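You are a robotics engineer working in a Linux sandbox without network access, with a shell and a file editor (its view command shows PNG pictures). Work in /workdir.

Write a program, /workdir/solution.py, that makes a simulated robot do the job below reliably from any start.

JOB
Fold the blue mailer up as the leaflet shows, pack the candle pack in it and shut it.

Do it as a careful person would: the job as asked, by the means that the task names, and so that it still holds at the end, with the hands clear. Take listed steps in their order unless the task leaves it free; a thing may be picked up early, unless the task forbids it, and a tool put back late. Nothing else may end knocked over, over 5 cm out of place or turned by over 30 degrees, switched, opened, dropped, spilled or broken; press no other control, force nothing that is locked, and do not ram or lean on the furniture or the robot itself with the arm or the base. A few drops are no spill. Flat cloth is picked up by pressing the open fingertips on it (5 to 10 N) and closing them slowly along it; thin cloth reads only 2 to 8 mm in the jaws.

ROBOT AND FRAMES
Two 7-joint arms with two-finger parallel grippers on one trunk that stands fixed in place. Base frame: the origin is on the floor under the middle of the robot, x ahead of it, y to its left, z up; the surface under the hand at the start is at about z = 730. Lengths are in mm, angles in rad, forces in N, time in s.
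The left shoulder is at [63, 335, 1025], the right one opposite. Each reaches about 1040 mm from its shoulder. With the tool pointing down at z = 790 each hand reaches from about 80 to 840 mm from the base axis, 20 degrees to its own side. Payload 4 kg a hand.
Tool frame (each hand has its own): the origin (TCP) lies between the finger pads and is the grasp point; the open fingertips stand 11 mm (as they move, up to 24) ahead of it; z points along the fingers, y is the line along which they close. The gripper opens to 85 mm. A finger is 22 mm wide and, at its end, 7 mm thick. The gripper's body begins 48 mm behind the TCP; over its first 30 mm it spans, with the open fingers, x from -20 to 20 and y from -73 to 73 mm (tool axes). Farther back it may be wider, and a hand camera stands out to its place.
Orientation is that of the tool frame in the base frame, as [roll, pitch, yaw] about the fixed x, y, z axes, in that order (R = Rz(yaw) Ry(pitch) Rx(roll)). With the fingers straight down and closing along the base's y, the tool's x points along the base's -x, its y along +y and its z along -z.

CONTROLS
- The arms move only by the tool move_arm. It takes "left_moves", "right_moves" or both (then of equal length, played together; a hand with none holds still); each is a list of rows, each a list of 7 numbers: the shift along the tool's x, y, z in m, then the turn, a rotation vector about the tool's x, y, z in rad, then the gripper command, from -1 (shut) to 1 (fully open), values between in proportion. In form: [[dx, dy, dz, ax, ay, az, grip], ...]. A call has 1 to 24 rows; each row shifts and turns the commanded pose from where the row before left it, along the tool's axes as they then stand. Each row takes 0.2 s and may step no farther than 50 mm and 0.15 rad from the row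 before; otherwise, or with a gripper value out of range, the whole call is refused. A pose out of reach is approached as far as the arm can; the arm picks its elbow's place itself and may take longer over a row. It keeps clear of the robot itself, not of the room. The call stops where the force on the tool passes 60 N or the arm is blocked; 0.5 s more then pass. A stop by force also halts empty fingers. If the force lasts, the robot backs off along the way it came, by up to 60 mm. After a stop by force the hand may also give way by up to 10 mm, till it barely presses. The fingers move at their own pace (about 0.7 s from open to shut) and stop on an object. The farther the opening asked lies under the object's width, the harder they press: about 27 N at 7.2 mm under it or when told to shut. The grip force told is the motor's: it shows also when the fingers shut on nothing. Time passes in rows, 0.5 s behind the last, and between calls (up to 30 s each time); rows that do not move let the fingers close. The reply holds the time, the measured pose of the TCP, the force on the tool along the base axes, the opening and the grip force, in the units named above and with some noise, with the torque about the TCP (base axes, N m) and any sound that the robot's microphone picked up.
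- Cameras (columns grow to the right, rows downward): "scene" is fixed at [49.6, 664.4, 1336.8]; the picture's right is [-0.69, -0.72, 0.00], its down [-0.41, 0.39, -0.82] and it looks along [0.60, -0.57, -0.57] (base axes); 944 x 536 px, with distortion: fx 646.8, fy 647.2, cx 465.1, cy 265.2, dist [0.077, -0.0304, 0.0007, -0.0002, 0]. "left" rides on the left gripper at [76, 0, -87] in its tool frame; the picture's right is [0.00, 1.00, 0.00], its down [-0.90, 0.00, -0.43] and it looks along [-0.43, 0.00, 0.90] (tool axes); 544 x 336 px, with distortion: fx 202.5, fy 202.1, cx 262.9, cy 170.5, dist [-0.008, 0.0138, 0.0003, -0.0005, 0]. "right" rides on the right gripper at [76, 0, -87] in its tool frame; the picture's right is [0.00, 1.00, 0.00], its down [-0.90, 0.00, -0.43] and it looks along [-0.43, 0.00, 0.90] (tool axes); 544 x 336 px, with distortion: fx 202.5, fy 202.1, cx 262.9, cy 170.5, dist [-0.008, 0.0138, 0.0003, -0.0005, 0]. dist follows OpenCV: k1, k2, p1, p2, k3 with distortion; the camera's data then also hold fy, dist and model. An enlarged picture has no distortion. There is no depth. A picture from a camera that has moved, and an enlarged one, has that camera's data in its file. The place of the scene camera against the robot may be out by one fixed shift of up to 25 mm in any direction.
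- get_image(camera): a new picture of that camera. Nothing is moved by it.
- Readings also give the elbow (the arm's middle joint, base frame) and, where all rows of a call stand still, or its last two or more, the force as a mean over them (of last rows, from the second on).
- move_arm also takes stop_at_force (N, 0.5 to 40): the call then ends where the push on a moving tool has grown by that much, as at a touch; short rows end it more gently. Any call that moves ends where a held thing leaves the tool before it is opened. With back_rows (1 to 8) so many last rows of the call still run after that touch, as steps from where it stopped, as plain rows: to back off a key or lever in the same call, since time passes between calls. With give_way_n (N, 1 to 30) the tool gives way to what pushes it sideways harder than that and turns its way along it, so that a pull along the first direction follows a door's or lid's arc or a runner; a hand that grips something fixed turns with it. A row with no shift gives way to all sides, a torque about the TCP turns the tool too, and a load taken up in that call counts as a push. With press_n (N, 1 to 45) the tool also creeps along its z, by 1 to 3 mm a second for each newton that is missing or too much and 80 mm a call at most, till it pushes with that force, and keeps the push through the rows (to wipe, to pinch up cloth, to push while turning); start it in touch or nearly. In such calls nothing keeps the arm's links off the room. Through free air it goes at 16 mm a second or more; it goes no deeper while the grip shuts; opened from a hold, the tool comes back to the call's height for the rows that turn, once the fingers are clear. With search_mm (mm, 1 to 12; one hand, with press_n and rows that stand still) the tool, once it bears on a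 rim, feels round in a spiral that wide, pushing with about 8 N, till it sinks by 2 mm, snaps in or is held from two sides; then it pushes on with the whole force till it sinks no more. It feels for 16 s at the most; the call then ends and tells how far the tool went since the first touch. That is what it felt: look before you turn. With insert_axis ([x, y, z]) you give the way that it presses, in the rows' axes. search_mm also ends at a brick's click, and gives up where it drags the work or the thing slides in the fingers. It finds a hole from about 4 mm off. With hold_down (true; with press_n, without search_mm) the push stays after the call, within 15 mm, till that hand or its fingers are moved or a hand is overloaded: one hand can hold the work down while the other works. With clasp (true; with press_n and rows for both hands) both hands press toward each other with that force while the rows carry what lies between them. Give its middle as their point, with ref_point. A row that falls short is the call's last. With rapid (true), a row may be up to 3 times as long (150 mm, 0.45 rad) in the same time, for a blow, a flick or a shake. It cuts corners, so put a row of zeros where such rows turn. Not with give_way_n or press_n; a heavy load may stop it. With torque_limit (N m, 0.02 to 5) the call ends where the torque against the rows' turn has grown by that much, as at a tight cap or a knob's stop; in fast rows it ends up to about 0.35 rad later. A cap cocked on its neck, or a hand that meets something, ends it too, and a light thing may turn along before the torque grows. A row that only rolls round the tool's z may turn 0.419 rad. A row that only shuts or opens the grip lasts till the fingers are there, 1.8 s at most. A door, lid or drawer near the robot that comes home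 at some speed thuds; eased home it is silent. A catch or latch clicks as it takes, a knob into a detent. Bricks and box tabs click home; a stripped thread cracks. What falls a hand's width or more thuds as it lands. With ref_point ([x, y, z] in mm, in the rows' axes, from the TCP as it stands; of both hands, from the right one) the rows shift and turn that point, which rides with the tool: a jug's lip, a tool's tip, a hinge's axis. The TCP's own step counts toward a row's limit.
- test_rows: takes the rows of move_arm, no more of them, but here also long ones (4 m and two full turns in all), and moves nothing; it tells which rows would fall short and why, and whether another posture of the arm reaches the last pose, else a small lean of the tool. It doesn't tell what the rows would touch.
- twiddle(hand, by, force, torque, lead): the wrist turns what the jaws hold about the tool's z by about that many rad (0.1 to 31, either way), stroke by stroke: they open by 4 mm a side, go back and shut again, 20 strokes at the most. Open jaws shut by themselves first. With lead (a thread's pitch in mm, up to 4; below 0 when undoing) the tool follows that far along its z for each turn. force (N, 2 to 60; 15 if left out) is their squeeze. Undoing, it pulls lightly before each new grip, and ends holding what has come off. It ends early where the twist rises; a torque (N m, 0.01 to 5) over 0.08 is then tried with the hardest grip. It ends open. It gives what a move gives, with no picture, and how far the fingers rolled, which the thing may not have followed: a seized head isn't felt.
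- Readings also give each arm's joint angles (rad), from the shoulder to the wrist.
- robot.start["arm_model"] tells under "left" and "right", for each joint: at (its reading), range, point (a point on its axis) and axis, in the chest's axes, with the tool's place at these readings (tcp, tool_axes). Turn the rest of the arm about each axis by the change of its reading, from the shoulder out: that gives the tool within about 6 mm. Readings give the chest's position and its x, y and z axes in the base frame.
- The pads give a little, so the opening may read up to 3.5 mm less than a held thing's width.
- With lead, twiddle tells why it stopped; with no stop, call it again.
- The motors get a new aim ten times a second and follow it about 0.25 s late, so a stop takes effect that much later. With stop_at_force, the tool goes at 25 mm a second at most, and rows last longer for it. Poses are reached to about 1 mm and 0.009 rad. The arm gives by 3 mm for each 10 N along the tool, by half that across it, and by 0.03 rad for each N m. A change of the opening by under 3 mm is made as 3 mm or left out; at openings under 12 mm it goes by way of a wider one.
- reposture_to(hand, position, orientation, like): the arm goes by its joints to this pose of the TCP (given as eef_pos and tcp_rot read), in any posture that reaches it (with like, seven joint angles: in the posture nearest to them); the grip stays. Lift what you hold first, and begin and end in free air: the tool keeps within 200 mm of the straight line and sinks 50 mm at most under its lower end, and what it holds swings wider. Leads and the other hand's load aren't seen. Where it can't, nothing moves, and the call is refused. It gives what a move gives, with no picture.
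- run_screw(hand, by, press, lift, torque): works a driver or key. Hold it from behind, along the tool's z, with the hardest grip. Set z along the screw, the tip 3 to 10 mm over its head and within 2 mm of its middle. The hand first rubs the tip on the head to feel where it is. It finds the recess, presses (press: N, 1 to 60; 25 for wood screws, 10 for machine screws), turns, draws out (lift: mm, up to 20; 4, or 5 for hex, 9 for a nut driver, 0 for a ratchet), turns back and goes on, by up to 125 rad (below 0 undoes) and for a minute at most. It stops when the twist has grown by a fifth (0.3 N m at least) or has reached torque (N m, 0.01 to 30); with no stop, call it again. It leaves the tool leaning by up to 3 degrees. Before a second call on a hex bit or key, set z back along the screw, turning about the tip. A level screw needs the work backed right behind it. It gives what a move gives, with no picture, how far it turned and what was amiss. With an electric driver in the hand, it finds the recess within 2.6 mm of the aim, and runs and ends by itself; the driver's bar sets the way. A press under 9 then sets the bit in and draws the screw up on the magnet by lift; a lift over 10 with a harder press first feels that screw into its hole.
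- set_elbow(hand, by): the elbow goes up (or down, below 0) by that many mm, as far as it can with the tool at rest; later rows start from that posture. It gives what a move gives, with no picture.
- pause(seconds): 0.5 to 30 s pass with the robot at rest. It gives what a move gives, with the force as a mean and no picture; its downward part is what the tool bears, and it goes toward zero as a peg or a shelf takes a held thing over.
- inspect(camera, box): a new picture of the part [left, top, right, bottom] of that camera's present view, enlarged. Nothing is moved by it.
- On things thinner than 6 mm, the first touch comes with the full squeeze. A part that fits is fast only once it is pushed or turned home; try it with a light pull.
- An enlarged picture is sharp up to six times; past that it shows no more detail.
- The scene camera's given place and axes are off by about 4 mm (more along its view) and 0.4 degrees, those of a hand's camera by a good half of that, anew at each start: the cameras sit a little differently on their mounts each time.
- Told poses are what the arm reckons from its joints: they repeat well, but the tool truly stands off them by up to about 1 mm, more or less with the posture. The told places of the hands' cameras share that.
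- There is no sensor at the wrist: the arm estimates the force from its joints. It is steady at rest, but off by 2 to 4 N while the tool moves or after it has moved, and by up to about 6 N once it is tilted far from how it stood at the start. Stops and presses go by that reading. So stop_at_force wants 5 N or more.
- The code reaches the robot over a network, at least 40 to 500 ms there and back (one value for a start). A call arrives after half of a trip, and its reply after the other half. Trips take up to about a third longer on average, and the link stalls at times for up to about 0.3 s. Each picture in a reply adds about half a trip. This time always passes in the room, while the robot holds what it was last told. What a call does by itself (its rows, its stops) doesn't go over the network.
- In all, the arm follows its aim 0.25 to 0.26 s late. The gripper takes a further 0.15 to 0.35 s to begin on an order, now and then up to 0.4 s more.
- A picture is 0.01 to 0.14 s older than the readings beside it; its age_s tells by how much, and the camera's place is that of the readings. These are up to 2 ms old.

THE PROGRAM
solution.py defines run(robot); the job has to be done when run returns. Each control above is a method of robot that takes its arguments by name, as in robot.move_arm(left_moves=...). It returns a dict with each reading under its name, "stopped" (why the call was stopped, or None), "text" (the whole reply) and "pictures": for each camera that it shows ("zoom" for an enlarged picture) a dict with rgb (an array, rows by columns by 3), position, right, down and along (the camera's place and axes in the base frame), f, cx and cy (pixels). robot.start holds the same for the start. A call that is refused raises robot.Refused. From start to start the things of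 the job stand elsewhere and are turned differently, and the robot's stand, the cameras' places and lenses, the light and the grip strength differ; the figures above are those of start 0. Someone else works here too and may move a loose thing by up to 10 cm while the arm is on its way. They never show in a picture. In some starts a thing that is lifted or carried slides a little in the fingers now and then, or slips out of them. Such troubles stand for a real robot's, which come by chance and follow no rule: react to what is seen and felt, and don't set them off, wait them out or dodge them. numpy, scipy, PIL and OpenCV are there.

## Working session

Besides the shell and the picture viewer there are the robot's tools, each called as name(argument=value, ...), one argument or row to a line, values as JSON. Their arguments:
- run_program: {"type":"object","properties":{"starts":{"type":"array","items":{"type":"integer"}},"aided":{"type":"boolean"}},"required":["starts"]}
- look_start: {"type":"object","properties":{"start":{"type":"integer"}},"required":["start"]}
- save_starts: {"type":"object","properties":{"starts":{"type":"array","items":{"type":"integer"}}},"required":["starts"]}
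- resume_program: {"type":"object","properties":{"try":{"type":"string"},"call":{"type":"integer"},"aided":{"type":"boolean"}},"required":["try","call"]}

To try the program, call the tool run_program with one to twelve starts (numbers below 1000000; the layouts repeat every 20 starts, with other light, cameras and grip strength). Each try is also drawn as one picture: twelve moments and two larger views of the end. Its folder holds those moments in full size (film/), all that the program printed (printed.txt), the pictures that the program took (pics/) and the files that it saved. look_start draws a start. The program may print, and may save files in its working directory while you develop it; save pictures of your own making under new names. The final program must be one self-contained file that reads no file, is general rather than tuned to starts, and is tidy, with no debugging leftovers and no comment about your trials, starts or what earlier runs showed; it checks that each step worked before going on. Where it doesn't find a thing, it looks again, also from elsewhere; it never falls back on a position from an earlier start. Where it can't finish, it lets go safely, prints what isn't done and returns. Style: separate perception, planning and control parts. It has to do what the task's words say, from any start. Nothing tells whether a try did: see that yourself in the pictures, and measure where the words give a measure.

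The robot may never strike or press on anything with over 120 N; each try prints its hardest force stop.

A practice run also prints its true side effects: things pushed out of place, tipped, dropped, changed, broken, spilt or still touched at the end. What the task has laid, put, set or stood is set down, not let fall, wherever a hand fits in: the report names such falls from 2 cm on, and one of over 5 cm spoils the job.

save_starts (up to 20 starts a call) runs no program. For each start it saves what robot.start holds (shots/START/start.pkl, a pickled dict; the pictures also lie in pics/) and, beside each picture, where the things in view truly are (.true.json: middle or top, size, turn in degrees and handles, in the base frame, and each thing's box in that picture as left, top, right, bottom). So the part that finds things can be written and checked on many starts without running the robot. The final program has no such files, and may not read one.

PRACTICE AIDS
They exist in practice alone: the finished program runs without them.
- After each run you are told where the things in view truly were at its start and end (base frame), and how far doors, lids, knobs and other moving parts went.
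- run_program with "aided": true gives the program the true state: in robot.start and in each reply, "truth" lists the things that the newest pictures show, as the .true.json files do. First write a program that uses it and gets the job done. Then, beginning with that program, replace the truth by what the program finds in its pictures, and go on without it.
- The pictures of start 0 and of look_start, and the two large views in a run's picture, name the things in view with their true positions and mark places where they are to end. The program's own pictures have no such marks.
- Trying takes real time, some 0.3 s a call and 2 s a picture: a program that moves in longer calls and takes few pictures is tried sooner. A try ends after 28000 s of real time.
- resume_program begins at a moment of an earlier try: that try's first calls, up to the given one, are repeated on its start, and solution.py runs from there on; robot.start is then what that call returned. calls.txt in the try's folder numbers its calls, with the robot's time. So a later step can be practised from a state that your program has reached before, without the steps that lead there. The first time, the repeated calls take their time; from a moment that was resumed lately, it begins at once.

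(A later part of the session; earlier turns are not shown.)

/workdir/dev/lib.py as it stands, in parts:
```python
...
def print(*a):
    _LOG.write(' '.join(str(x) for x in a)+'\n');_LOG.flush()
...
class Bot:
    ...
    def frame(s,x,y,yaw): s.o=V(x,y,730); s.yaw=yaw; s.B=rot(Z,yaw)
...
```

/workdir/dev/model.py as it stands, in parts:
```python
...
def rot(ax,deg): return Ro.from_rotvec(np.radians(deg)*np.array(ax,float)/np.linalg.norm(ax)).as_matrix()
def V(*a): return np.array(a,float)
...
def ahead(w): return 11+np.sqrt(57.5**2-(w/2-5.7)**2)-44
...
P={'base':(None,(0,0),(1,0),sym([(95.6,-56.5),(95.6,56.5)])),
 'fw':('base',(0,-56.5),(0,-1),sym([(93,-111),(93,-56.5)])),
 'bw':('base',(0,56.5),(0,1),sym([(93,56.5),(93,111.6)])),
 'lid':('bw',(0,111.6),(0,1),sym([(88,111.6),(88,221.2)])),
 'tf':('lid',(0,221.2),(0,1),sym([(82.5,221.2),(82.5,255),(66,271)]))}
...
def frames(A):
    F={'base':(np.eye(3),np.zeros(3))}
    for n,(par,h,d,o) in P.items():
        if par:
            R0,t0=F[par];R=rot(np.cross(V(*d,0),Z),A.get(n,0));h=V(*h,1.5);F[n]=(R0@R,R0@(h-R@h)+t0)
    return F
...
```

```bash
cd /workdir && cat dev/m3.py; ls runs dev src
```

```text
class Job:
    def __init__(s, robot):
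        s.robot = robot; robot.job = s; s.box = None; s.arms = Arms(robot)
        try: s.look()
        except Exception: pass
    def look(s):
        new = s.robot.true_frame()
        log('   frame', np.array(new), '' if s.box is None else (s.box.local((new.x, new.y, 0))[:2], round(new.yaw - s.box.yaw, 1))); s.box = new
    def go(s, tag='', step=45, **paths):
        s.robot.tag = tag
        opts = {k: paths.pop(k) for k in list(paths) if k not in HANDS}
        ok = s.arms.move({h: [w if isinstance(w, Pose) else s.box.pose(h, w) for w in (p if isinstance(p, list) else [p])] for h, p in paths.items()}, step, **opts)
        if not ok and 'stop_at_force' not in opts: log('   NOT OK')
        return ok
    def do(s, hand, tag, path, step=45, **opts): return s.go(tag, step, **{hand: path}, **opts)
    def roll(s, **az):
        s.robot.tag = 'roll'; s.arms.roll({h: s.box.pose(h, Way(0, 0, 0, a)).turn[0] for h, a in az.items()})
    def snap(s, *a, **k): s.robot.snap(*a, **k)
    def posture(s, hand, way):
        p = s.box.pose(hand, way); R = tool_axes(p.turn); s.robot.tag = 'posture'
        like = [0.0, .6, -.45, 1.7, .4, 1.0, float(np.radians(SIGN[hand] * (p.turn[0] if hand == 'right' else p.turn[0]) - 50))]
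        s.arms.reading = s.robot.reposture_to(hand=hand, position=list(map(float, p.tip - R[:, 2] * tip_ahead(s.arms.aim[hand].opening))), orientation=list(map(float, Rotation.from_matrix(R).as_euler('xyz'))), like=like)
        s.arms.adopt(hand, p.turn[0], s.arms.aim[hand].opening)

def aligned(tip, back, camera, opening, near):
    t = tool_turn(np.column_stack([camera, np.cross(camera, back), -back]), near)
    return Way(*tip, t[0], np.hypot(t[1], t[2]), np.degrees(np.arctan2(t[2], t[1])), opening)
def axes_of(way):
    c, s = cos_sin(way.toward); return tool_axes((way.azimuth, way.lean * c, way.lean * s))
def drawn_back(way, by):
    return Way(*(vec(*way[:3]) - by * axes_of(way)[:, 2]), *way[3:])
def jaw(point, out, azimuth, lean, tilt, opening):
    camera = vec(*cos_sin(azimuth), 0); (cl, sl), (ct, st) = cos_sin(lean), cos_sin(tilt)
    across, up = out * cl - Z * sl, out * sl + Z * cl
    return aligned(vec(*point) - across * opening / 2 + up * 11 * abs(st), up * ct + camera * st, camera * ct - up * st, opening, azimuth)
def finger_on(point, normal, azimuth, lean, toward):
    way = Way(0, 0, 0, azimuth, lean, toward); a = np.abs(normal @ axes_of(way))
    return Way(*(point + normal * (11 * a[0] + 7.5 * a[1])), *way[3:])
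def arc(hinge, length, steps): return [(hinge + length * cos_sin(a)[0] - bite, max(length * cos_sin(a)[1] - under, 0)) for a, bite, under in steps]
def first_lift(hinge, length, bite, top=35):
    edge = hinge + length
    return [(edge + 7, 14), (edge + 5, 1), (edge + 3, -1.5), (edge - bite, -1.5)], arc(hinge, length, [(a, bite + 2.5, .6) for a in np.linspace(0, top, 5)[1:]]) + arc(hinge, length, [(top - 5, 0, 0)]) + [(edge + 4, length * cos_sin(top - 12)[1]), (edge + 4, 1)]
def second_lift(hinge, length):
    return arc(hinge, length, ((12, 3.5, 10), (25, 3.5, 11), (40, 3.5, 11), (55, 2, 11), (70, 0, 13))) + [(hinge + 4, length - 16)]
def on_ear(wall, ear, opening=0, off=0, g=37):
    c, s = cos_sin(g); R = rot(X, wall) @ rot(-Y, ear)
    return aligned(vec(92.4, 56.5, 1.5) + R @ vec(21, 24, off), R @ vec(c, s, 0), R @ vec(-s, c, 0), opening, 90 + wall)
PARK = Way(200, -40, 150, 180, 25, 0)

def back_wall(j, goal):
    j.posture('left', Way(150, 60, 170, 120, 0, 0, OPEN)); j.posture('right', Way(150, 0, 170, 180, 20, 0, OPEN))
    down, up = first_lift(92.4, 53.1, 4); pad = lambda u, z: jaw((u, 80, z), X, 90, 3, 0, OPEN)
    j.go('over', left=pad(155, 50), right=Way(30, 25, 40, 180, 38, -40))
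    j.go('hold', 15, right=Way(30, 25, -5, 180, 38, -40)); j.look()
    j.go('edge', 20, left=[pad(*p) for p in down])
    j.go('lift', 8, left=[pad(*p) for p in up]); j.go('lift2', 8, left=[pad(*p) for p in second_lift(92.4, 53.1)]); j.look()
    j.go('erect', 15, left=on_ear(0, 90, OPEN, 40))
    j.go('pinch', 15, left=[on_ear(0, 90)] * 3)
    j.go('unhold', right=[Way(35, 20, 25, 180, 38, -40), PARK])
    start = j.box; n = 4
    ear = lambda a: np.interp(a, (0, 90, 130, 150), (90, 20, -12, -29))
    j.go('half', left=[on_ear(a, ear(a)) for a in range(8, 49, 8)])
    j.go('carry', 20, left=[Frame(*(np.array(start) + (np.array(goal) - start) * k / n)).pose('left', on_ear(48, ear(48))) for k in range(1, n + 1)])
    j.box = goal
    j.go('over', left=[on_ear(a, ear(a)) for a in range(56, 137, 8)])
    j.go('over', left=[on_ear(a, ear(a)) for a in (143, 150, 152)])
    j.go('back', left=[on_ear(a, e) for a, e in ((143, -22), (130, -12), (115, -2), (100, 5), (84, 8))])
    w = on_ear(84, 8, 30); j.go('open', left=[w] * 3)
    j.go('away', left=[drawn_back(w, 70), PARK]); j.look(); j.snap()

def front_grip(opening, z=34): return jaw((58, -56.5 - opening / 2, z), -Y, 180, 0, -28, opening)
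def on_front(a, tilt=-25):
    c, s = cos_sin(a); return jaw((52, -56.5 - 42 * c - 1.5 * s, 1.5 + 42 * s - 1.5 * c), -Y, 180, 0, tilt, 30)
def front_wall(j, fresh=True):
    hold = Way(15, 18, 16, 270, 37, -7)
    down, up = first_lift(56.5, 54.5, 6); pad = lambda y, z, tilt=0: jaw((48, -y, z), -Y, 180, 3, tilt, OPEN)
    if fresh:
        j.roll(right=270)
        j.go('over', left=pad(122, 70), right=[drawn_back(hold, 100), hold])
        j.go('hold', 12, right=hold._replace(u=18, y=13, z=-13))
    else: j.arms.aim['right'] = j.box.pose('right', Way(15, 18, -13, 270, 37, -7))
    bear(j, 'right', (0, 5, 42)); j.look()
    j.go('edge', 20, left=[pad(*p) for p in down])
    j.go('lift', 8, left=[pad(*p) for p in up]); j.go('lift2', 8, left=[pad(*p, t) for p, t in zip(second_lift(56.5, 54.5), (0, 0, 0, 0, -6, -12))]); j.look()
    assert j.robot.T['fw'] > 50
    j.go('narrow', left=[on_front(85)] * 3)
    for top in (150, 160):
        j.go('fold', 12, left=[on_front(a) for a in range(100, top + 1, 10)])
        j.go('relax', 15, left=[on_front(a) for a in range(top - 10, 69, -10)])
    j.go('place', left=front_grip(30)); j.go('pinch', left=[front_grip(0)] * 3); j.look()
    j.go('unhold', right=[hold, drawn_back(hold, 100), PARK._replace(azimuth=270)]); j.roll(right=180); j.snap()

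def on_ear_face(side, wall, e, lean, toward):
    R = rot(X, wall) @ rot(-Y, e); m = vec(1, side, 1)
    return finger_on(m * (vec(92.4, 56.5, 1.5) + R @ vec(38, 22, -1.5)), m * (R @ -Z), 180, lean, toward)
def back_ear(e):
    E = (-20, 0, 20, 45, 70, 90, 115, 145)
    return on_ear_face(1, 74, e, np.interp(e, E, (40, 40, 40, 38, 32, 28, 28, 28)), np.interp(e, E, (25, 15, 5, -10, -20, -30, -45, -55)))
def front_ear(e): return on_ear_face(-1, 90, e, 18, np.interp(e, (-20, 90, 145), (-35, 0, 25)))
def ears(j, hand, tops=(150, 145)):
    for name, f, top in (('back', back_ear, tops[0]), ('front', front_ear, tops[1])):
        first = f(-35)
        j.do(hand, name + ' ear to', [drawn_back(first, 75), first])
        arc = list(np.linspace(-20, top, 12))
        j.do(hand, 'fold', [f(e) for e in arc], 15)
        j.do(hand, 'relax', [f(e) for e in np.linspace(top, 70, 6)[1:]] + [drawn_back(f(70), 80)], 20)
    j.snap(); assert j.robot.all[f'blue mailer {hand} front ear']['now'] > 50
def hand_over(j, taker):
    giver = OTHER[taker]
    j.do(taker, 'take', [drawn_back(front_grip(30), 60), front_grip(30)] + [front_grip(0)] * 3, 30)
    j.do(giver, 'give', [front_grip(30)] * 3 + [drawn_back(front_grip(30), 60), PARK], 30); j.look()

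def straddle(u, z, lean, opening, tilt=8): return jaw((u, 0, z), X, 270, lean, tilt, opening)
def on_inner(outer, inner, lean, opening=40, r=40):
    p = vec(95.6, 1.5) + 55.4 * vec(*cos_sin(outer)) + 6.6 * vec(*cos_sin((outer + inner) / 2)) + r * vec(*cos_sin(inner)) + 1.5 * vec(*cos_sin(inner - 90))
    return straddle(*p, lean, opening)
def side_lift(j, hand):
    down, up = first_lift(155.5, 56, 5, 45); pad = lambda u, z: straddle(u, z, 3, OPEN, 0)
    j.do(hand, 'to', [pad(220, 130)._replace(azimuth=180)]); j.roll(**{hand: 270})
    j.do(hand, 'over', pad(220, 40))
    j.do(hand, 'edge', [pad(*p) for p in down], 20)
    j.do(hand, 'lift', [pad(*p) for p in up], 8); j.do(hand, 'lift2', [pad(*p) for p in second_lift(155.5, 56)], 8)
    assert j.robot.T[hand[0] + 'iw'] > 15
    j.do(hand, 'narrow', [on_inner(10, 85, 8)] * 3)
    states = ((35, 105, 10), (55, 120, 15), (72, 138, 20), (88, 158, 20), (90, 180, 15))
    j.do(hand, 'crease', [on_inner(*s) for s in states[:3]], 12)
    j.do(hand, 'crease', [on_inner(*s) for s in states[3:]], 12); j.snap()
    j.do(hand, 'relax', [on_inner(*s) for s in ((85, 160, 20), (70, 135, 20), (55, 105, 20), (40, 70, 15))], 15)
    j.do(hand, 'up', [straddle(185, 115, 15, 40), straddle(225, 100, 30, 40)]); j.snap()
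def side_roll(j, hand):
    j.do(hand, 'behind', [straddle(215, 45, 40, 40), straddle(180, 45, 42, 40)])
    j.do(hand, 'push', [straddle(138, 52, 45, 40), straddle(115, 51, 45, 40), straddle(98, 46, 45, 40)], 12)
    j.do(hand, 'sweep', [straddle(97.3, 46, 25, 40)], 12); j.snap()
    j.do(hand, 'sweep', [straddle(97.3, 36, 10, 40), straddle(97.3, 25, 0, 40)], 8)
    for w in (28, 18): j.do(hand, 'close', [straddle(97.3, 25, 0, w)] * 3)
    j.snap()
    j.do(hand, 'close', [straddle(92.3, 25, 0, 0)] * 4); j.snap()
def bear(j, hand, goal, rounds=3):
    """moves the aim until the hand feels the force goal (u, Y, Z)"""
    goal = rot(Z, j.box.yaw) @ (vec(*goal) * vec(SIGN[hand], 1, 1))
    for _ in range(rounds):
        miss = j.arms.force(hand) - goal
        if np.linalg.norm(miss) < 4: break
        aim = j.arms.aim[hand]; j.do(hand, 'bear', aim._replace(tip=aim.tip + miss * vec(.45, .5, .6)), 6)
dev:
dbg.py
e1.py
e2.py
e3.py
e4.py
e5.py
e6.py
e7.py
kin.py
last.sh
layouts.pkl
lib.py
m1.py
m2.py
m3.py
mk.sh
model.py
place.py
reach.py

runs:
002_start0
003_start11
004_start4
005_start4
006_start15
006_start4
006_start5
008_start124
008_start24
008_start4
008_start44
008_start64
008_start84
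009_start4
009_start44
009_start84
010_start4
010_start44
010_start84
011_start4
011_start44
011_start84
012_start44
013_start44
014_start44
015_start44
016_start44
016_start84
017_start4
018_start4
019_start4
020_start4
021_start4
022_start4
023_start4

src:
a_geometry.py
c_control.py
```

View /tmp/last0.jpg

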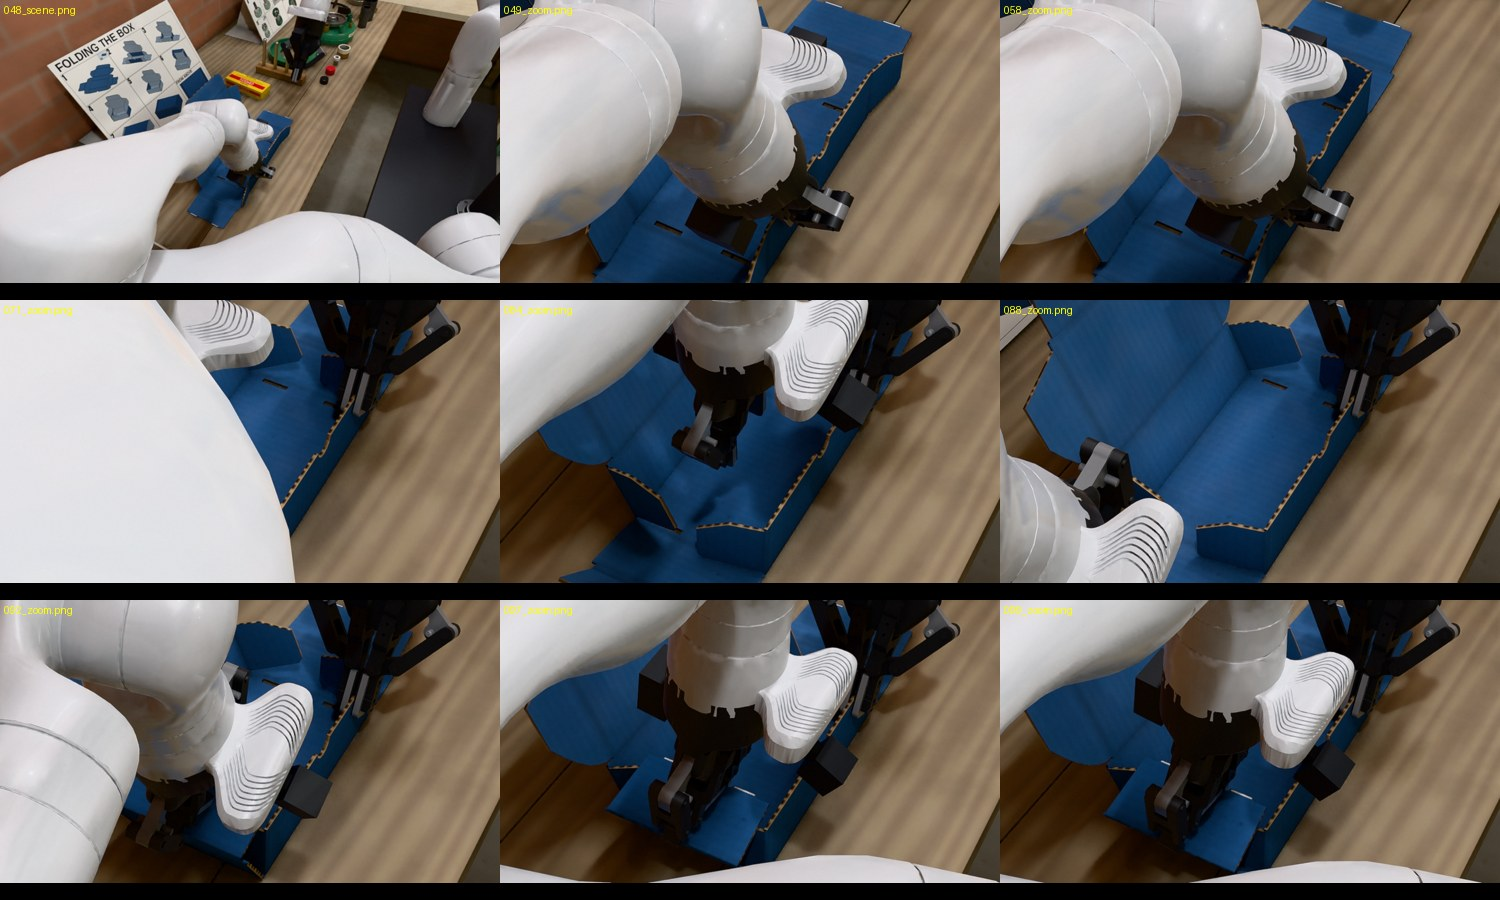

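```bash
cd /workdir && sed 's/ q\[[^]]*\]//g' runs/023_start4/log.txt | cut -c1-260; cat dev/model.py
```

```text
   frame [489.4  94.1 -89.1] 
[1] bear t=51.7 R(15,17,4) F(6,-0,38) 
[2] bear t=52.6 R(15,17,5) F(0,3,40) 
   frame [489.4  94.1 -89.1] (array([0., 0.]), np.float64(0.0))
[3] edge t=54.5 L(48,-68,1) F(1,-10,5) w85.0 
[4] lift t=58.2 L(48,-73,3) F(1,-1,3) w84.9 -> bm=(0,1,1|0,0) fw=11
[5] lift2 t=61.4 L(48,-20,43) F(-2,-5,3) w85.0 -> fw=83
   frame [489.7  94.1 -89.4] (array([-0. ,  0.3]), np.float64(-0.3))
[6] narrow t=62.9 L(52,-49,48) F(2,-6,-0) w30.3 
[7] fold t=64.8 L(52,-8,33) F(3,-8,11) w31.2 -> fw=140 lfe=-8 rfe=-8
[8] relax t=67.1 L(53,-57,45) F(1,2,-0) w30.0 -> fw=75 lfe=-1 rfe=-1
[9] fold t=69.5 L(52,-5,30) F(4,-10,18) w32.1 -> fw=144 lfe=-18 rfe=-18
[10] relax t=72.0 L(52,-57,45) F(0,2,0) w30.0 -> fw=77 lfe=-9 rfe=-9
[11] place t=73.1 L(58,-57,40) F(-1,-1,-0) w30.0 
[12] pinch t=75.2 L(58,-57,39) F(1,-1,-0) w3.3 -> fw=89
   frame [489.7  94.2 -89.4] (array([-0., -0.]), np.float64(0.0))
[13] unhold t=77.5 R(201,-41,150) F(1,0,-1) -> bm=(-1,0,2|0,0) bw=72 fw=90
[14] roll t=79.4 R(201,-41,150) F(1,1,-1) -> bw=71
[15] get_image t= 
[16] inspect t= -> fw=89
[17] back ear to t=82.2 R(117,93,14) F(1,-0,0) -> fw=90
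[18] fold t=85.3 R(66,35,30) F(2,0,-1) -> bm=(-1,1,2|0,0) bw=72 rbe=142
[19] relax t=87.9 R(159,17,99) F(0,-0,-1) -> bm=(-1,0,2|0,0) bw=70 rbe=72
[20] front ear to t=89.6 R(116,-91,23) F(2,1,-0) 
[21] fold t=92.7 R(70,-25,23) F(2,2,-0) -> bm=(-1,0,1|0,0) bw=69 fw=89 rfe=146
[22] relax t=95.3 R(144,-30,100) F(1,0,-2) -> bm=(-1,0,2|0,0) rfe=74
[23] inspect t= 
[24] take t=98.9 R(59,-57,39) F(1,2,-1) w2.7 -> bm=(0,-1,2|-1,0) bw=68 fw=90
[25] give t=102.0 L(201,-40,150) F(-1,-1,-2) -> bm=(-1,-2,2|0,0) lid=0
   frame [487.8  94.6 -89.3] (array([-0.4, -1.8]), np.float64(0.1))
[26] back ear to t=104.3 L(116,93,13) F(2,-1,1) -> bm=(1,0,2|0,0)
[27] fold t=108.1 L(60,42,29) F(1,-2,0) -> bm=(1,1,2|-1,0) bw=67 fw=89 lbe=152
[28] relax t=111.2 L(159,18,99) F(1,1,-1) -> bm=(1,0,2|0,0) bw=66 lbe=78
[29] front ear to t=113.2 L(115,-89,23) F(1,-2,-2) -> bm=(1,1,2|0,0)
[30] fold t=116.3 L(63,-29,23) F(3,-0,0) -> bm=(1,0,2|0,0) lfe=155
[31] relax t=118.9 L(144,-28,100) F(-0,0,-2) -> bw=67 lfe=79
[32] inspect t= 
[33] press t=120.3 R(59,-56,39) F(4,0,16) w2.7 -> bm=(1,0,1|0,0) fw=90
[34] to t=121.6 L(178,0,133) F(-1,-3,-0) w85.0 
[35] roll t=123.7 L(178,-0,132) F(3,-1,-0) w85.0 -> fw=89
[36] over t=125.0 L(178,-1,43) F(-0,-1,0) w85.0 -> bm=(0,0,1|0,0)
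[37] edge t=126.7 L(168,0,1) F(8,-1,2) w85.0 
[38] lift t=130.8 L(173,-1,4) F(1,-1,3) w85.0 -> bm=(1,0,1|0,0) liw=11
[39] lift2 t=134.0 L(118,-0,43) F(5,-2,2) w85.0 -> liw=71 low=4 lwt=12
[40] narrow t=135.5 L(140,-0,61) F(1,1,-2) w40.8 -> bw=66 fw=90 liw=59 low=16 lwt=8
[41] crease t=138.0 L(65,0,98) F(0,-1,0) w40.5 -> bm=(1,1,1|0,0) liw=34 low=11 lwt=-1
[42] crease t=139.8 L(33,0,71) F(1,-1,-0) w40.5 -> bm=(1,1,2|0,0)
[43] inspect t= 
[44] relax t=142.8 L(139,-0,87) F(-1,-0,1) w40.5 -> bm=(0,1,2|0,0)
[45] up t=144.3 L(209,0,112) F(1,-1,1) w40.5 
[46] inspect t= 
[47] behind t=146.0 L(166,-0,60) F(1,-0,-2) w40.5 -> bm=(0,1,1|0,0) liw=35 low=14 lwt=2
[48] push t=148.4 L(87,-0,65) F(5,-0,4) w43.2 -> bw=69 fw=89 lbe=127 lfe=87 liw=105 low=61 lwt=11
[49] sweep t=150.3 L(81,-1,58) F(4,-1,5) w43.5 -> bw=68 lbe=118 liw=103 low=63 lwt=10
[50] inspect t= 
[51] sweep t=152.7 L(77,1,31) F(-2,-1,6) w45.9 -> bw=71 fw=90 lbe=134 lfe=88 low=72 lwt=9
[52] close t=154.0 L(82,0,32) F(-3,1,8) w37.5 -> bw=68 lbe=116 lfe=87 liw=104 low=64
[53] close t=155.4 L(87,-0,32) F(-2,0,8) w36.9 -> bw=67 fw=89 lbe=104 liw=105 low=58
[54] inspect t= 
[55] close t=157.2 L(91,0,32) F(-4,-1,7) w36.9 -> lbe=96 lfe=86 low=54
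[56] inspect t= 
import numpy as np, cv2
from scipy.spatial.transform import Rotation as Ro
np.set_printoptions(precision=1,suppress=True,linewidth=160)
def rot(ax,deg): return Ro.from_rotvec(np.radians(deg)*np.array(ax,float)/np.linalg.norm(ax)).as_matrix()
def V(*a): return np.array(a,float)
X,Y,Z=np.eye(3)
D0=np.diag([-1.,1,-1])
def cs(a): return np.cos(np.radians(a)),np.sin(np.radians(a))
def ahead(w): return 11+np.sqrt(57.5**2-(w/2-5.7)**2)-44
def tool(az,lean=0,lean_az=0):
    c,s=cs(lean_az); return V(az,lean*c,lean*s)
def mat(o): return Ro.from_rotvec(np.radians(V(-o[2],o[1],0))).as_matrix()@rot(Z,o[0]-180)@D0
def sym(p): return p+[(-x,y) for x,y in p[::-1]]
def symy(p): return p+[(x,-y) for x,y in p[::-1]]
P={'base':(None,(0,0),(1,0),sym([(95.6,-56.5),(95.6,56.5)])),
 'fw':('base',(0,-56.5),(0,-1),sym([(93,-111),(93,-56.5)])),
 'bw':('base',(0,56.5),(0,1),sym([(93,56.5),(93,111.6)])),
 'lid':('bw',(0,111.6),(0,1),sym([(88,111.6),(88,221.2)])),
 'tf':('lid',(0,221.2),(0,1),sym([(82.5,221.2),(82.5,255),(66,271)]))}
for n,k in (('l',-1),('r',1)):
    m=lambda p,j=1:[(k*x,j*y) for x,y in p]
    ear=[(92.4,59.5),(145.5,59.5),(145.5,95),(121,108),(92.4,110)]
    P[n+'fe']=('fw',(k*92.4,0),(k,0),m(ear,-1));P[n+'be']=('bw',(k*92.4,0),(k,0),m(ear))
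    P[n+'ow']=('base',(k*95.6,0),(k,0),m(symy([(95.6,57),(151,57)])))
    P[n+'wt']=(n+'ow',(k*151,0),(k,0),m(symy([(151,53.5),(157.6,53.5)])))
    P[n+'iw']=(n+'wt',(k*157.6,0),(k,0),m(symy([(157.6,53),(211.5,51)])))
    P[n+'lw']=('lid',(k*84.6,0),(k,0),m([(84.6,116),(88,116),(108,126),(125,143),(135,163),(135,201),(88,217),(84.6,217)]))
def frames(A):
    F={'base':(np.eye(3),np.zeros(3))}
    for n,(par,h,d,o) in P.items():
        if par:
            R0,t0=F[par];R=rot(np.cross(V(*d,0),Z),A.get(n,0));h=V(*h,1.5);F[n]=(R0@R,R0@(h-R@h)+t0)
    return F
def box(x,y,z,s=6):
    g=[np.linspace(a,b,max(2,int((b-a)/s)+1)) for a,b in (x,y,z)];p=np.stack(np.meshgrid(*g,indexing='ij'),-1)
    m=np.ones(p.shape[:3],bool);m[1:-1,1:-1,1:-1]=0;return p[m]
from functools import lru_cache
@lru_cache(None)
def gripper(w):
    """points in the tool frame, origin between the fingertips"""
    al=np.arctan2(37.76,43.04)-np.arcsin((w/2-4.7)/57.26);c,s=np.cos(al),np.sin(al);R=np.array([[c,-s],[s,c]])
    P1=V(12.7,61.4)+R@V(37.76,43.04);P2=V(30.6,54.9)+R@V(37.6,43.3);P3=V(30.6,54.9)+R@V(31.5,-3.76);tip=P1[1]+45
    out=[box((-11,11),(w/2,w/2+7),(tip-37,tip),3),box((-8,8),(w/2+7,w/2+11),(tip-37,tip-7),5)]
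    for a,b,hx in ((V(12.7,61.4),P1,19.5),(P1,P2,13.5),(P2,P3,13.5),(P3,V(30.6,54.9),10)):
        for t in np.linspace(0,1,13):
            q=a+(b-a)*t;out.append(np.array([(x,q[0]+5.5*np.cos(u),q[1]+5.5*np.sin(u)) for x in np.linspace(-hx,hx,4) for u in np.arange(0,6.2,1.57)]))
    g=np.vstack(out);g=np.vstack([g,g*V(1,-1,1)])
    cyl=np.array([(r*np.cos(u),r*np.sin(u),z) for z,r in [(z,39) for z in range(-20,56,10)]+[(z,45) for z in range(-150,-20,20)] for u in np.arange(0,6.28,.3)])
    g=np.vstack([g,cyl,box((-25,25),(-40,40),(55,75),10),box((68,102),(-14,14),(14,52),9),box((-58,-35),(-15,15),(8,48),9),box((40,76),(-45,45),(-32,0),10)])
    return g-V(0,0,tip)
def pdist(q,poly):
    a=np.array(poly,float);b=np.roll(a,-1,0);e=b-a;d=q[:,None,:2]-a
    t=np.clip((d*e).sum(-1)/(e*e).sum(-1),0,1);D=np.linalg.norm(d-t[...,None]*e,axis=-1).min(1)
    cr=e[:,0]*d[...,1]-e[:,1]*d[...,0];ins=(cr>=0).all(1)|(cr<=0).all(1)
    return np.where(ins,-D,D)
def pts(tip,o,w=0,skip=0):
    g=gripper(w);g=g[g[:,2]<=-skip+1e-6];return np.array(tip,float)+g@mat(o).T
def clear(tip,o,w,A,skip=0,ignore=()):
    """clearance per panel; negative = how deep the gripper reaches through the panel (from its nearest edge)"""
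    g=pts(tip,o,w,skip);out={'table':g[:,2].min()}
    for n,(R,t) in frames(A).items():
        if n in ignore: continue
        q=(g-t)@R;h=np.abs(q[:,2]-1.5)-1.5;near=h<max(40,h.min()+1)
        d=pdist(q[near],P[n][3]);h=h[near];out[n]=np.where(d>0,np.hypot(d,np.maximum(h,0)),np.where(h<1.2,np.minimum(h,d),h)).min()
    return out
def show(c,lim=12): return ' '.join(f'{k}:{v:.0f}' for k,v in sorted(c.items(),key=lambda t:t[1]) if v<lim)
def hands(a,b):
    from scipy.spatial import cKDTree
    return cKDTree(pts(*a)).query(pts(*b)*V(-1,1,1))[0].min()
def contact(tip,o,w,A,n,side=-1):
    """least gap of the gripper over panel n (side -1 = outer face) and where (flat coords)"""
    R,t=frames(A)[n];q=(pts(tip,o,w)-t)@R;ins=pdist(q,P[n][3])<0.5
    if not ins.any(): return 99,V(0,0)
    h=np.where(ins,side*(q[:,2]-1.5)-1.5,999);i=h.argmin();return h[i],q[i,:2]
```

```bash
cd /workdir && python3 - <<'P'
import pickle
f=open('runs/023_start4/calls.pkl','rb')
L=[]
while True:
    try: L.append(pickle.load(f))
    except EOFError: break
for n,kw,r in L[::-1]:
    if 'truth' in r and len(r['truth'])>15:
        for t in r['truth']:
            if 'mailer' in t['name'] or 'candle' in t['name']: print(t)
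        break
P
```

```text
{'name': 'blue mailer', 'centre': [489.0, 95.0, 731.0], 'size': [191.0, 113.0, 3.0], 'yaw': -89.0, 'tilt': 0, 'foot_top_z': [730.0, 733.0]}
{'name': 'candle pack', 'centre': [644.0, -190.0, 748.0], 'size': [150.0, 55.0, 36.0], 'yaw': -6.0, 'tilt': 0, 'foot_top_z': [730.0, 766.0]}
{'name': 'blue mailer inside', 'top': [493.0, 95.0, 733.0], 'size': [147.0, 86.0], 'yaw': -89.0}
{'name': 'blue mailer left inner wall', 'centre': [488.0, 200.0, 788.0], 'handles': [[488.0, 181.0, 792.0]], 'moves': 'turns', 'axis': [1.0, 0.01, 0.0], 'pivot': [487.0, 226.0, 782.0], 'now': 105.2, 'shut_open': [90.0, 0.0]}
{'name': 'blue mailer left outer wall', 'centre': [488.0, 207.0, 754.0], 'moves': 'turns', 'axis': [1.0, 0.01, 0.0], 'pivot': [488.0, 191.0, 731.0], 'now': 53.7, 'shut_open': [90.0, 0.0]}
{'name': 'blue mailer left front ear', 'centre': [456.0, 188.0, 758.0], 'handles': [[475.0, 190.0, 754.0]], 'moves': 'turns', 'axis': [0.01, 0.0, -1.0], 'pivot': [431.0, 187.0, 760.0], 'now': 86.5, 'shut_open': [90.0, 0.0]}
{'name': 'blue mailer left wall top', 'centre': [487.0, 225.0, 779.0], 'moves': 'turns', 'axis': [1.0, 0.01, 0.0], 'pivot': [487.0, 223.0, 776.0], 'now': 8.7, 'shut_open': [90.0, 0.0]}
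{'name': 'blue mailer right front ear', 'centre': [457.0, -5.0, 758.0], 'handles': [[476.0, -10.0, 754.0]], 'moves': 'turns', 'axis': [-0.01, 0.0, 1.0], 'pivot': [433.0, 2.0, 760.0], 'now': 74.2, 'shut_open': [90.0, 0.0]}
{'name': 'blue mailer left back ear', 'centre': [532.0, 185.0, 765.0], 'handles': [[513.0, 183.0, 770.0]], 'moves': 'turns', 'axis': [0.4, 0.0, 0.92], 'pivot': [555.0, 188.0, 757.0], 'now': 95.9, 'shut_open': [90.0, 0.0]}
{'name': 'blue mailer front wall', 'centre': [432.0, 94.0, 759.0], 'moves': 'turns', 'axis': [-0.01, 1.0, 0.0], 'pivot': [432.0, 94.0, 731.0], 'now': 89.4, 'shut_open': [90.0, 0.0]}
{'name': 'blue mailer right outer wall', 'centre': [490.0, -29.0, 732.0], 'moves': 'turns', 'axis': [-1.0, -0.01, 0.0], 'pivot': [490.0, -1.0, 731.0], 'now': 0.1, 'shut_open': [90.0, 0.0]}
{'name': 'blue mailer right back ear', 'centre': [535.0, -5.0, 765.0], 'handles': [[516.0, -11.0, 769.0]], 'moves': 'turns', 'axis': [-0.4, 0.0, -0.92], 'pivot': [557.0, 3.0, 757.0], 'now': 72.1, 'shut_open': [90.0, 0.0]}
{'name': 'blue mailer left lid wing', 'centre': [588.0, 200.0, 834.0], 'handles': [[592.0, 218.0, 845.0]], 'moves': 'turns', 'axis': [0.39, 0.0, 0.92], 'pivot': [587.0, 180.0, 831.0], 'now': 0.0, 'shut_open': [90.0, 0.0]}
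{'name': 'blue mailer right wall top', 'centre': [490.0, -60.0, 732.0], 'moves': 'turns', 'axis': [-1.0, -0.01, 0.0], 'pivot': [490.0, -56.0, 732.0], 'now': -0.0, 'shut_open': [90.0, 0.0]}
{'name': 'blue mailer back wall', 'centre': [556.0, 95.0, 757.0], 'moves': 'turns', 'axis': [0.01, -1.0, 0.0], 'pivot': [545.0, 95.0, 731.0], 'now': 66.6, 'shut_open': [90.0, 0.0]}
{'name': 'blue mailer right inner wall', 'centre': [490.0, -90.0, 732.0], 'handles': [[491.0, -109.0, 732.0]], 'moves': 'turns', 'axis': [-1.0, -0.01, 0.0], 'pivot': [490.0, -63.0, 732.0], 'now': -0.0, 'shut_open': [90.0, 0.0]}
```

```bash
cd /workdir && python3 - <<'P'
from PIL import Image
a=[Image.open(f'runs/023_start4/pics/{n}_zoom.png') for n in ('093','099')]
print(a[0].size)
im=Image.new('RGB',(1500,700))
for i,x in enumerate(a):
    w,h=x.size
    im.paste(x.crop((int(w*.15),int(h*.3),int(w*.65),h)).resize((750,700),3),(750*i,0))
im.save('/tmp/v.jpg',quality=90)
P
ls runs/023_start4 runs/023_start4/film; cat runs/023_start4/printed.txt
```

```text
runs/023_start4:
calls.pkl
calls.txt
film
film.png
log.txt
pics
printed.txt
solution.py

runs/023_start4/film:
00_43s.png
01_54s.png
02_61s.png
03_73s.png
04_80s.png
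05_85s.png
06_99s.png
07_104s.png
08_119s.png
09_134s.png
10_143s.png
11_158s.pngTraceback (most recent call last):
  File "<stdin>", line 2, in <module>
    fp = builtins.open(filename, "rb")
FileNotFoundError: [Errno 2] No such file or directory: 'runs/023_start4/pics/093_zoom.png'
```

View /tmp/v.jpg

```text
The path /tmp/v.jpg does not exist. Please provide a valid path.
```

```bash
cd /workdir && ls runs/023_start4/pics/*.png; python3 - <<'P'
from PIL import Image
import glob
fs=sorted(glob.glob('runs/023_start4/pics/*zoom.png'))
a=[Image.open(f) for f in (fs[-3],fs[-1])]
print(a[0].size)
im=Image.new('RGB',(1500,700))
for i,x in enumerate(a):
    w,h=x.size
    im.paste(x.crop((int(w*.15),int(h*.3),int(w*.65),h)).resize((750,700),3),(750*i,0))
im.save('/tmp/v.jpg',quality=90)
P
```

```text
runs/023_start4/pics/048_scene.png
runs/023_start4/pics/049_zoom.png
runs/023_start4/pics/058_zoom.png
runs/023_start4/pics/071_zoom.png
runs/023_start4/pics/084_zoom.png
runs/023_start4/pics/088_zoom.png
runs/023_start4/pics/092_zoom.png
runs/023_start4/pics/097_zoom.png
runs/023_start4/pics/099_zoom.png
(944, 536)
```

View /tmp/v.jpg

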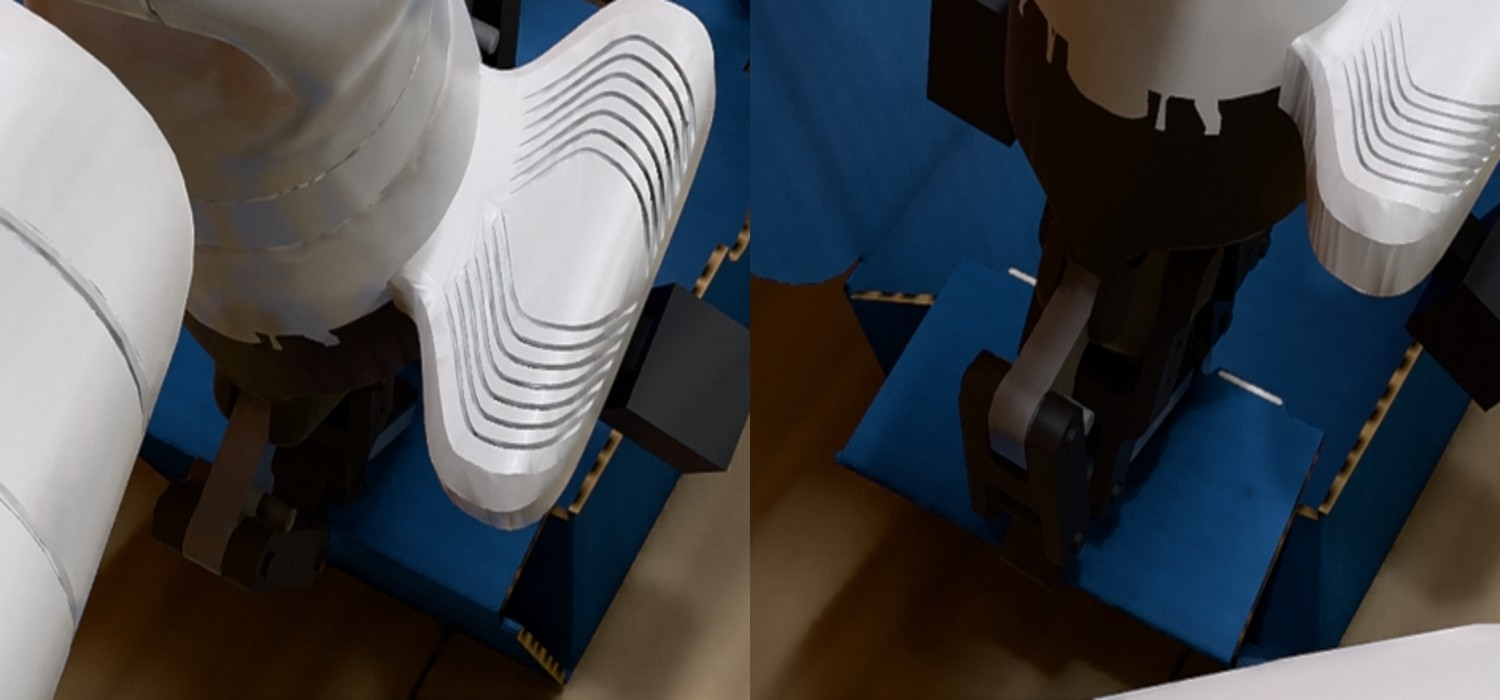

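```bash
cd /workdir && cat > dev/ov.py <<'P'
import sys,json,pickle,numpy as np,cv2
sys.path.insert(0,'/workdir/dev')
import model as M
from scipy.spatial.transform import Rotation as Ro
def calls(run):
    f=open(run+'/calls.pkl','rb');L=[]
    while True:
        try: L.append(pickle.load(f))
        except EOFError: return L
def proj(c,p):
    d=np.asarray(p,float)-np.array(c['position']);z=d@np.array(c['along'])
    return np.stack([c['f']*(d@np.array(c['right']))/z+c['cx'],c.get('fy',c['f'])*(d@np.array(c['down']))/z+c['cy']],-1)
def overlay(png,frame,A,r,hands=('left',),shift=(0,0,0)):
    c=json.load(open(png[:-4]+'.json'));c=c.get('camera',c) if isinstance(c.get('camera'),dict) else c;im=cv2.imread(png)
    W=lambda p:np.asarray(p)@M.rot(M.Z,frame[2]).T+M.V(frame[0],frame[1],730)+shift
    for n,(R,t) in M.frames(A).items():
        p=np.array([(x,y,1.5) for x,y in M.P[n][3]])@R.T+t
        cv2.polylines(im,[proj(c,W(p)).round().astype(np.int32)],True,(0,255,255),1)
    for h in hands:
        R=Ro.from_euler('xyz',r[h+'_tcp_rot']).as_matrix();w=r[h+'_opening'];tip=np.array(r[h+'_eef_pos'])+R[:,2]*M.ahead(w)
        for s in (-1,1):
            q=np.array([(-11,s*w/2,0),(11,s*w/2,0),(11,s*w/2,-37),(-11,s*w/2,-37)])@R.T+tip+shift
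            cv2.polylines(im,[proj(c,q).round().astype(np.int32)],True,(0,0,255),1)
    return im
P
python3 - <<'P'
import sys;sys.path.insert(0,'/workdir/dev')
from ov import *
L=calls('/workdir/runs/023_start4');r=L[-1][2]
print(open('/workdir/runs/023_start4/pics/099_zoom.json').read()[:600])
print({k:v for k,v in L[-2][2].items() if k.startswith('left')})
A=dict(low=53.7,lwt=8.7,liw=105,fw=89,bw=66.6,lbe=96,lfe=86,rbe=72,rfe=74)
im=overlay('/workdir/runs/023_start4/pics/099_zoom.png',(488.5,95,-89.3),A,L[-2][2])
cv2.imwrite('/tmp/v.jpg',cv2.resize(im,None,fx=1.5,fy=1.5))
P
```

```text
{"position": [206.8, 605.0, 1410.4], "right": [-0.8771, -0.4802, 0.0], "down": [-0.3417, 0.6242, -0.7026], "along": [0.3374, -0.6163, -0.7116], "f": 2039.6, "cx": 477.3, "cy": 186.2, "age_s": 0.03}
{'left_eef_pos': [483.6, 185.6, 784.8], 'left_tcp_rot': [-3.14, 0.143, -3.129], 'left_ft_force': [-1.3, -4.3, 6.8], 'left_mean force': [-0.99, -4.27, 7.11], 'left_torque': [0.52, -0.38, 0.07], 'left_opening': 36.9, 'left_gripper_force': 5.2, 'left_joint angles': [-0.396, 1.363, -1.539, 1.957, 1.532, 1.463, 1.567], 'left_elbow': [434.0, 499.1, 1118.0], "left joints allow a turn about the tool's z of": [1.396, -6.283]}
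```

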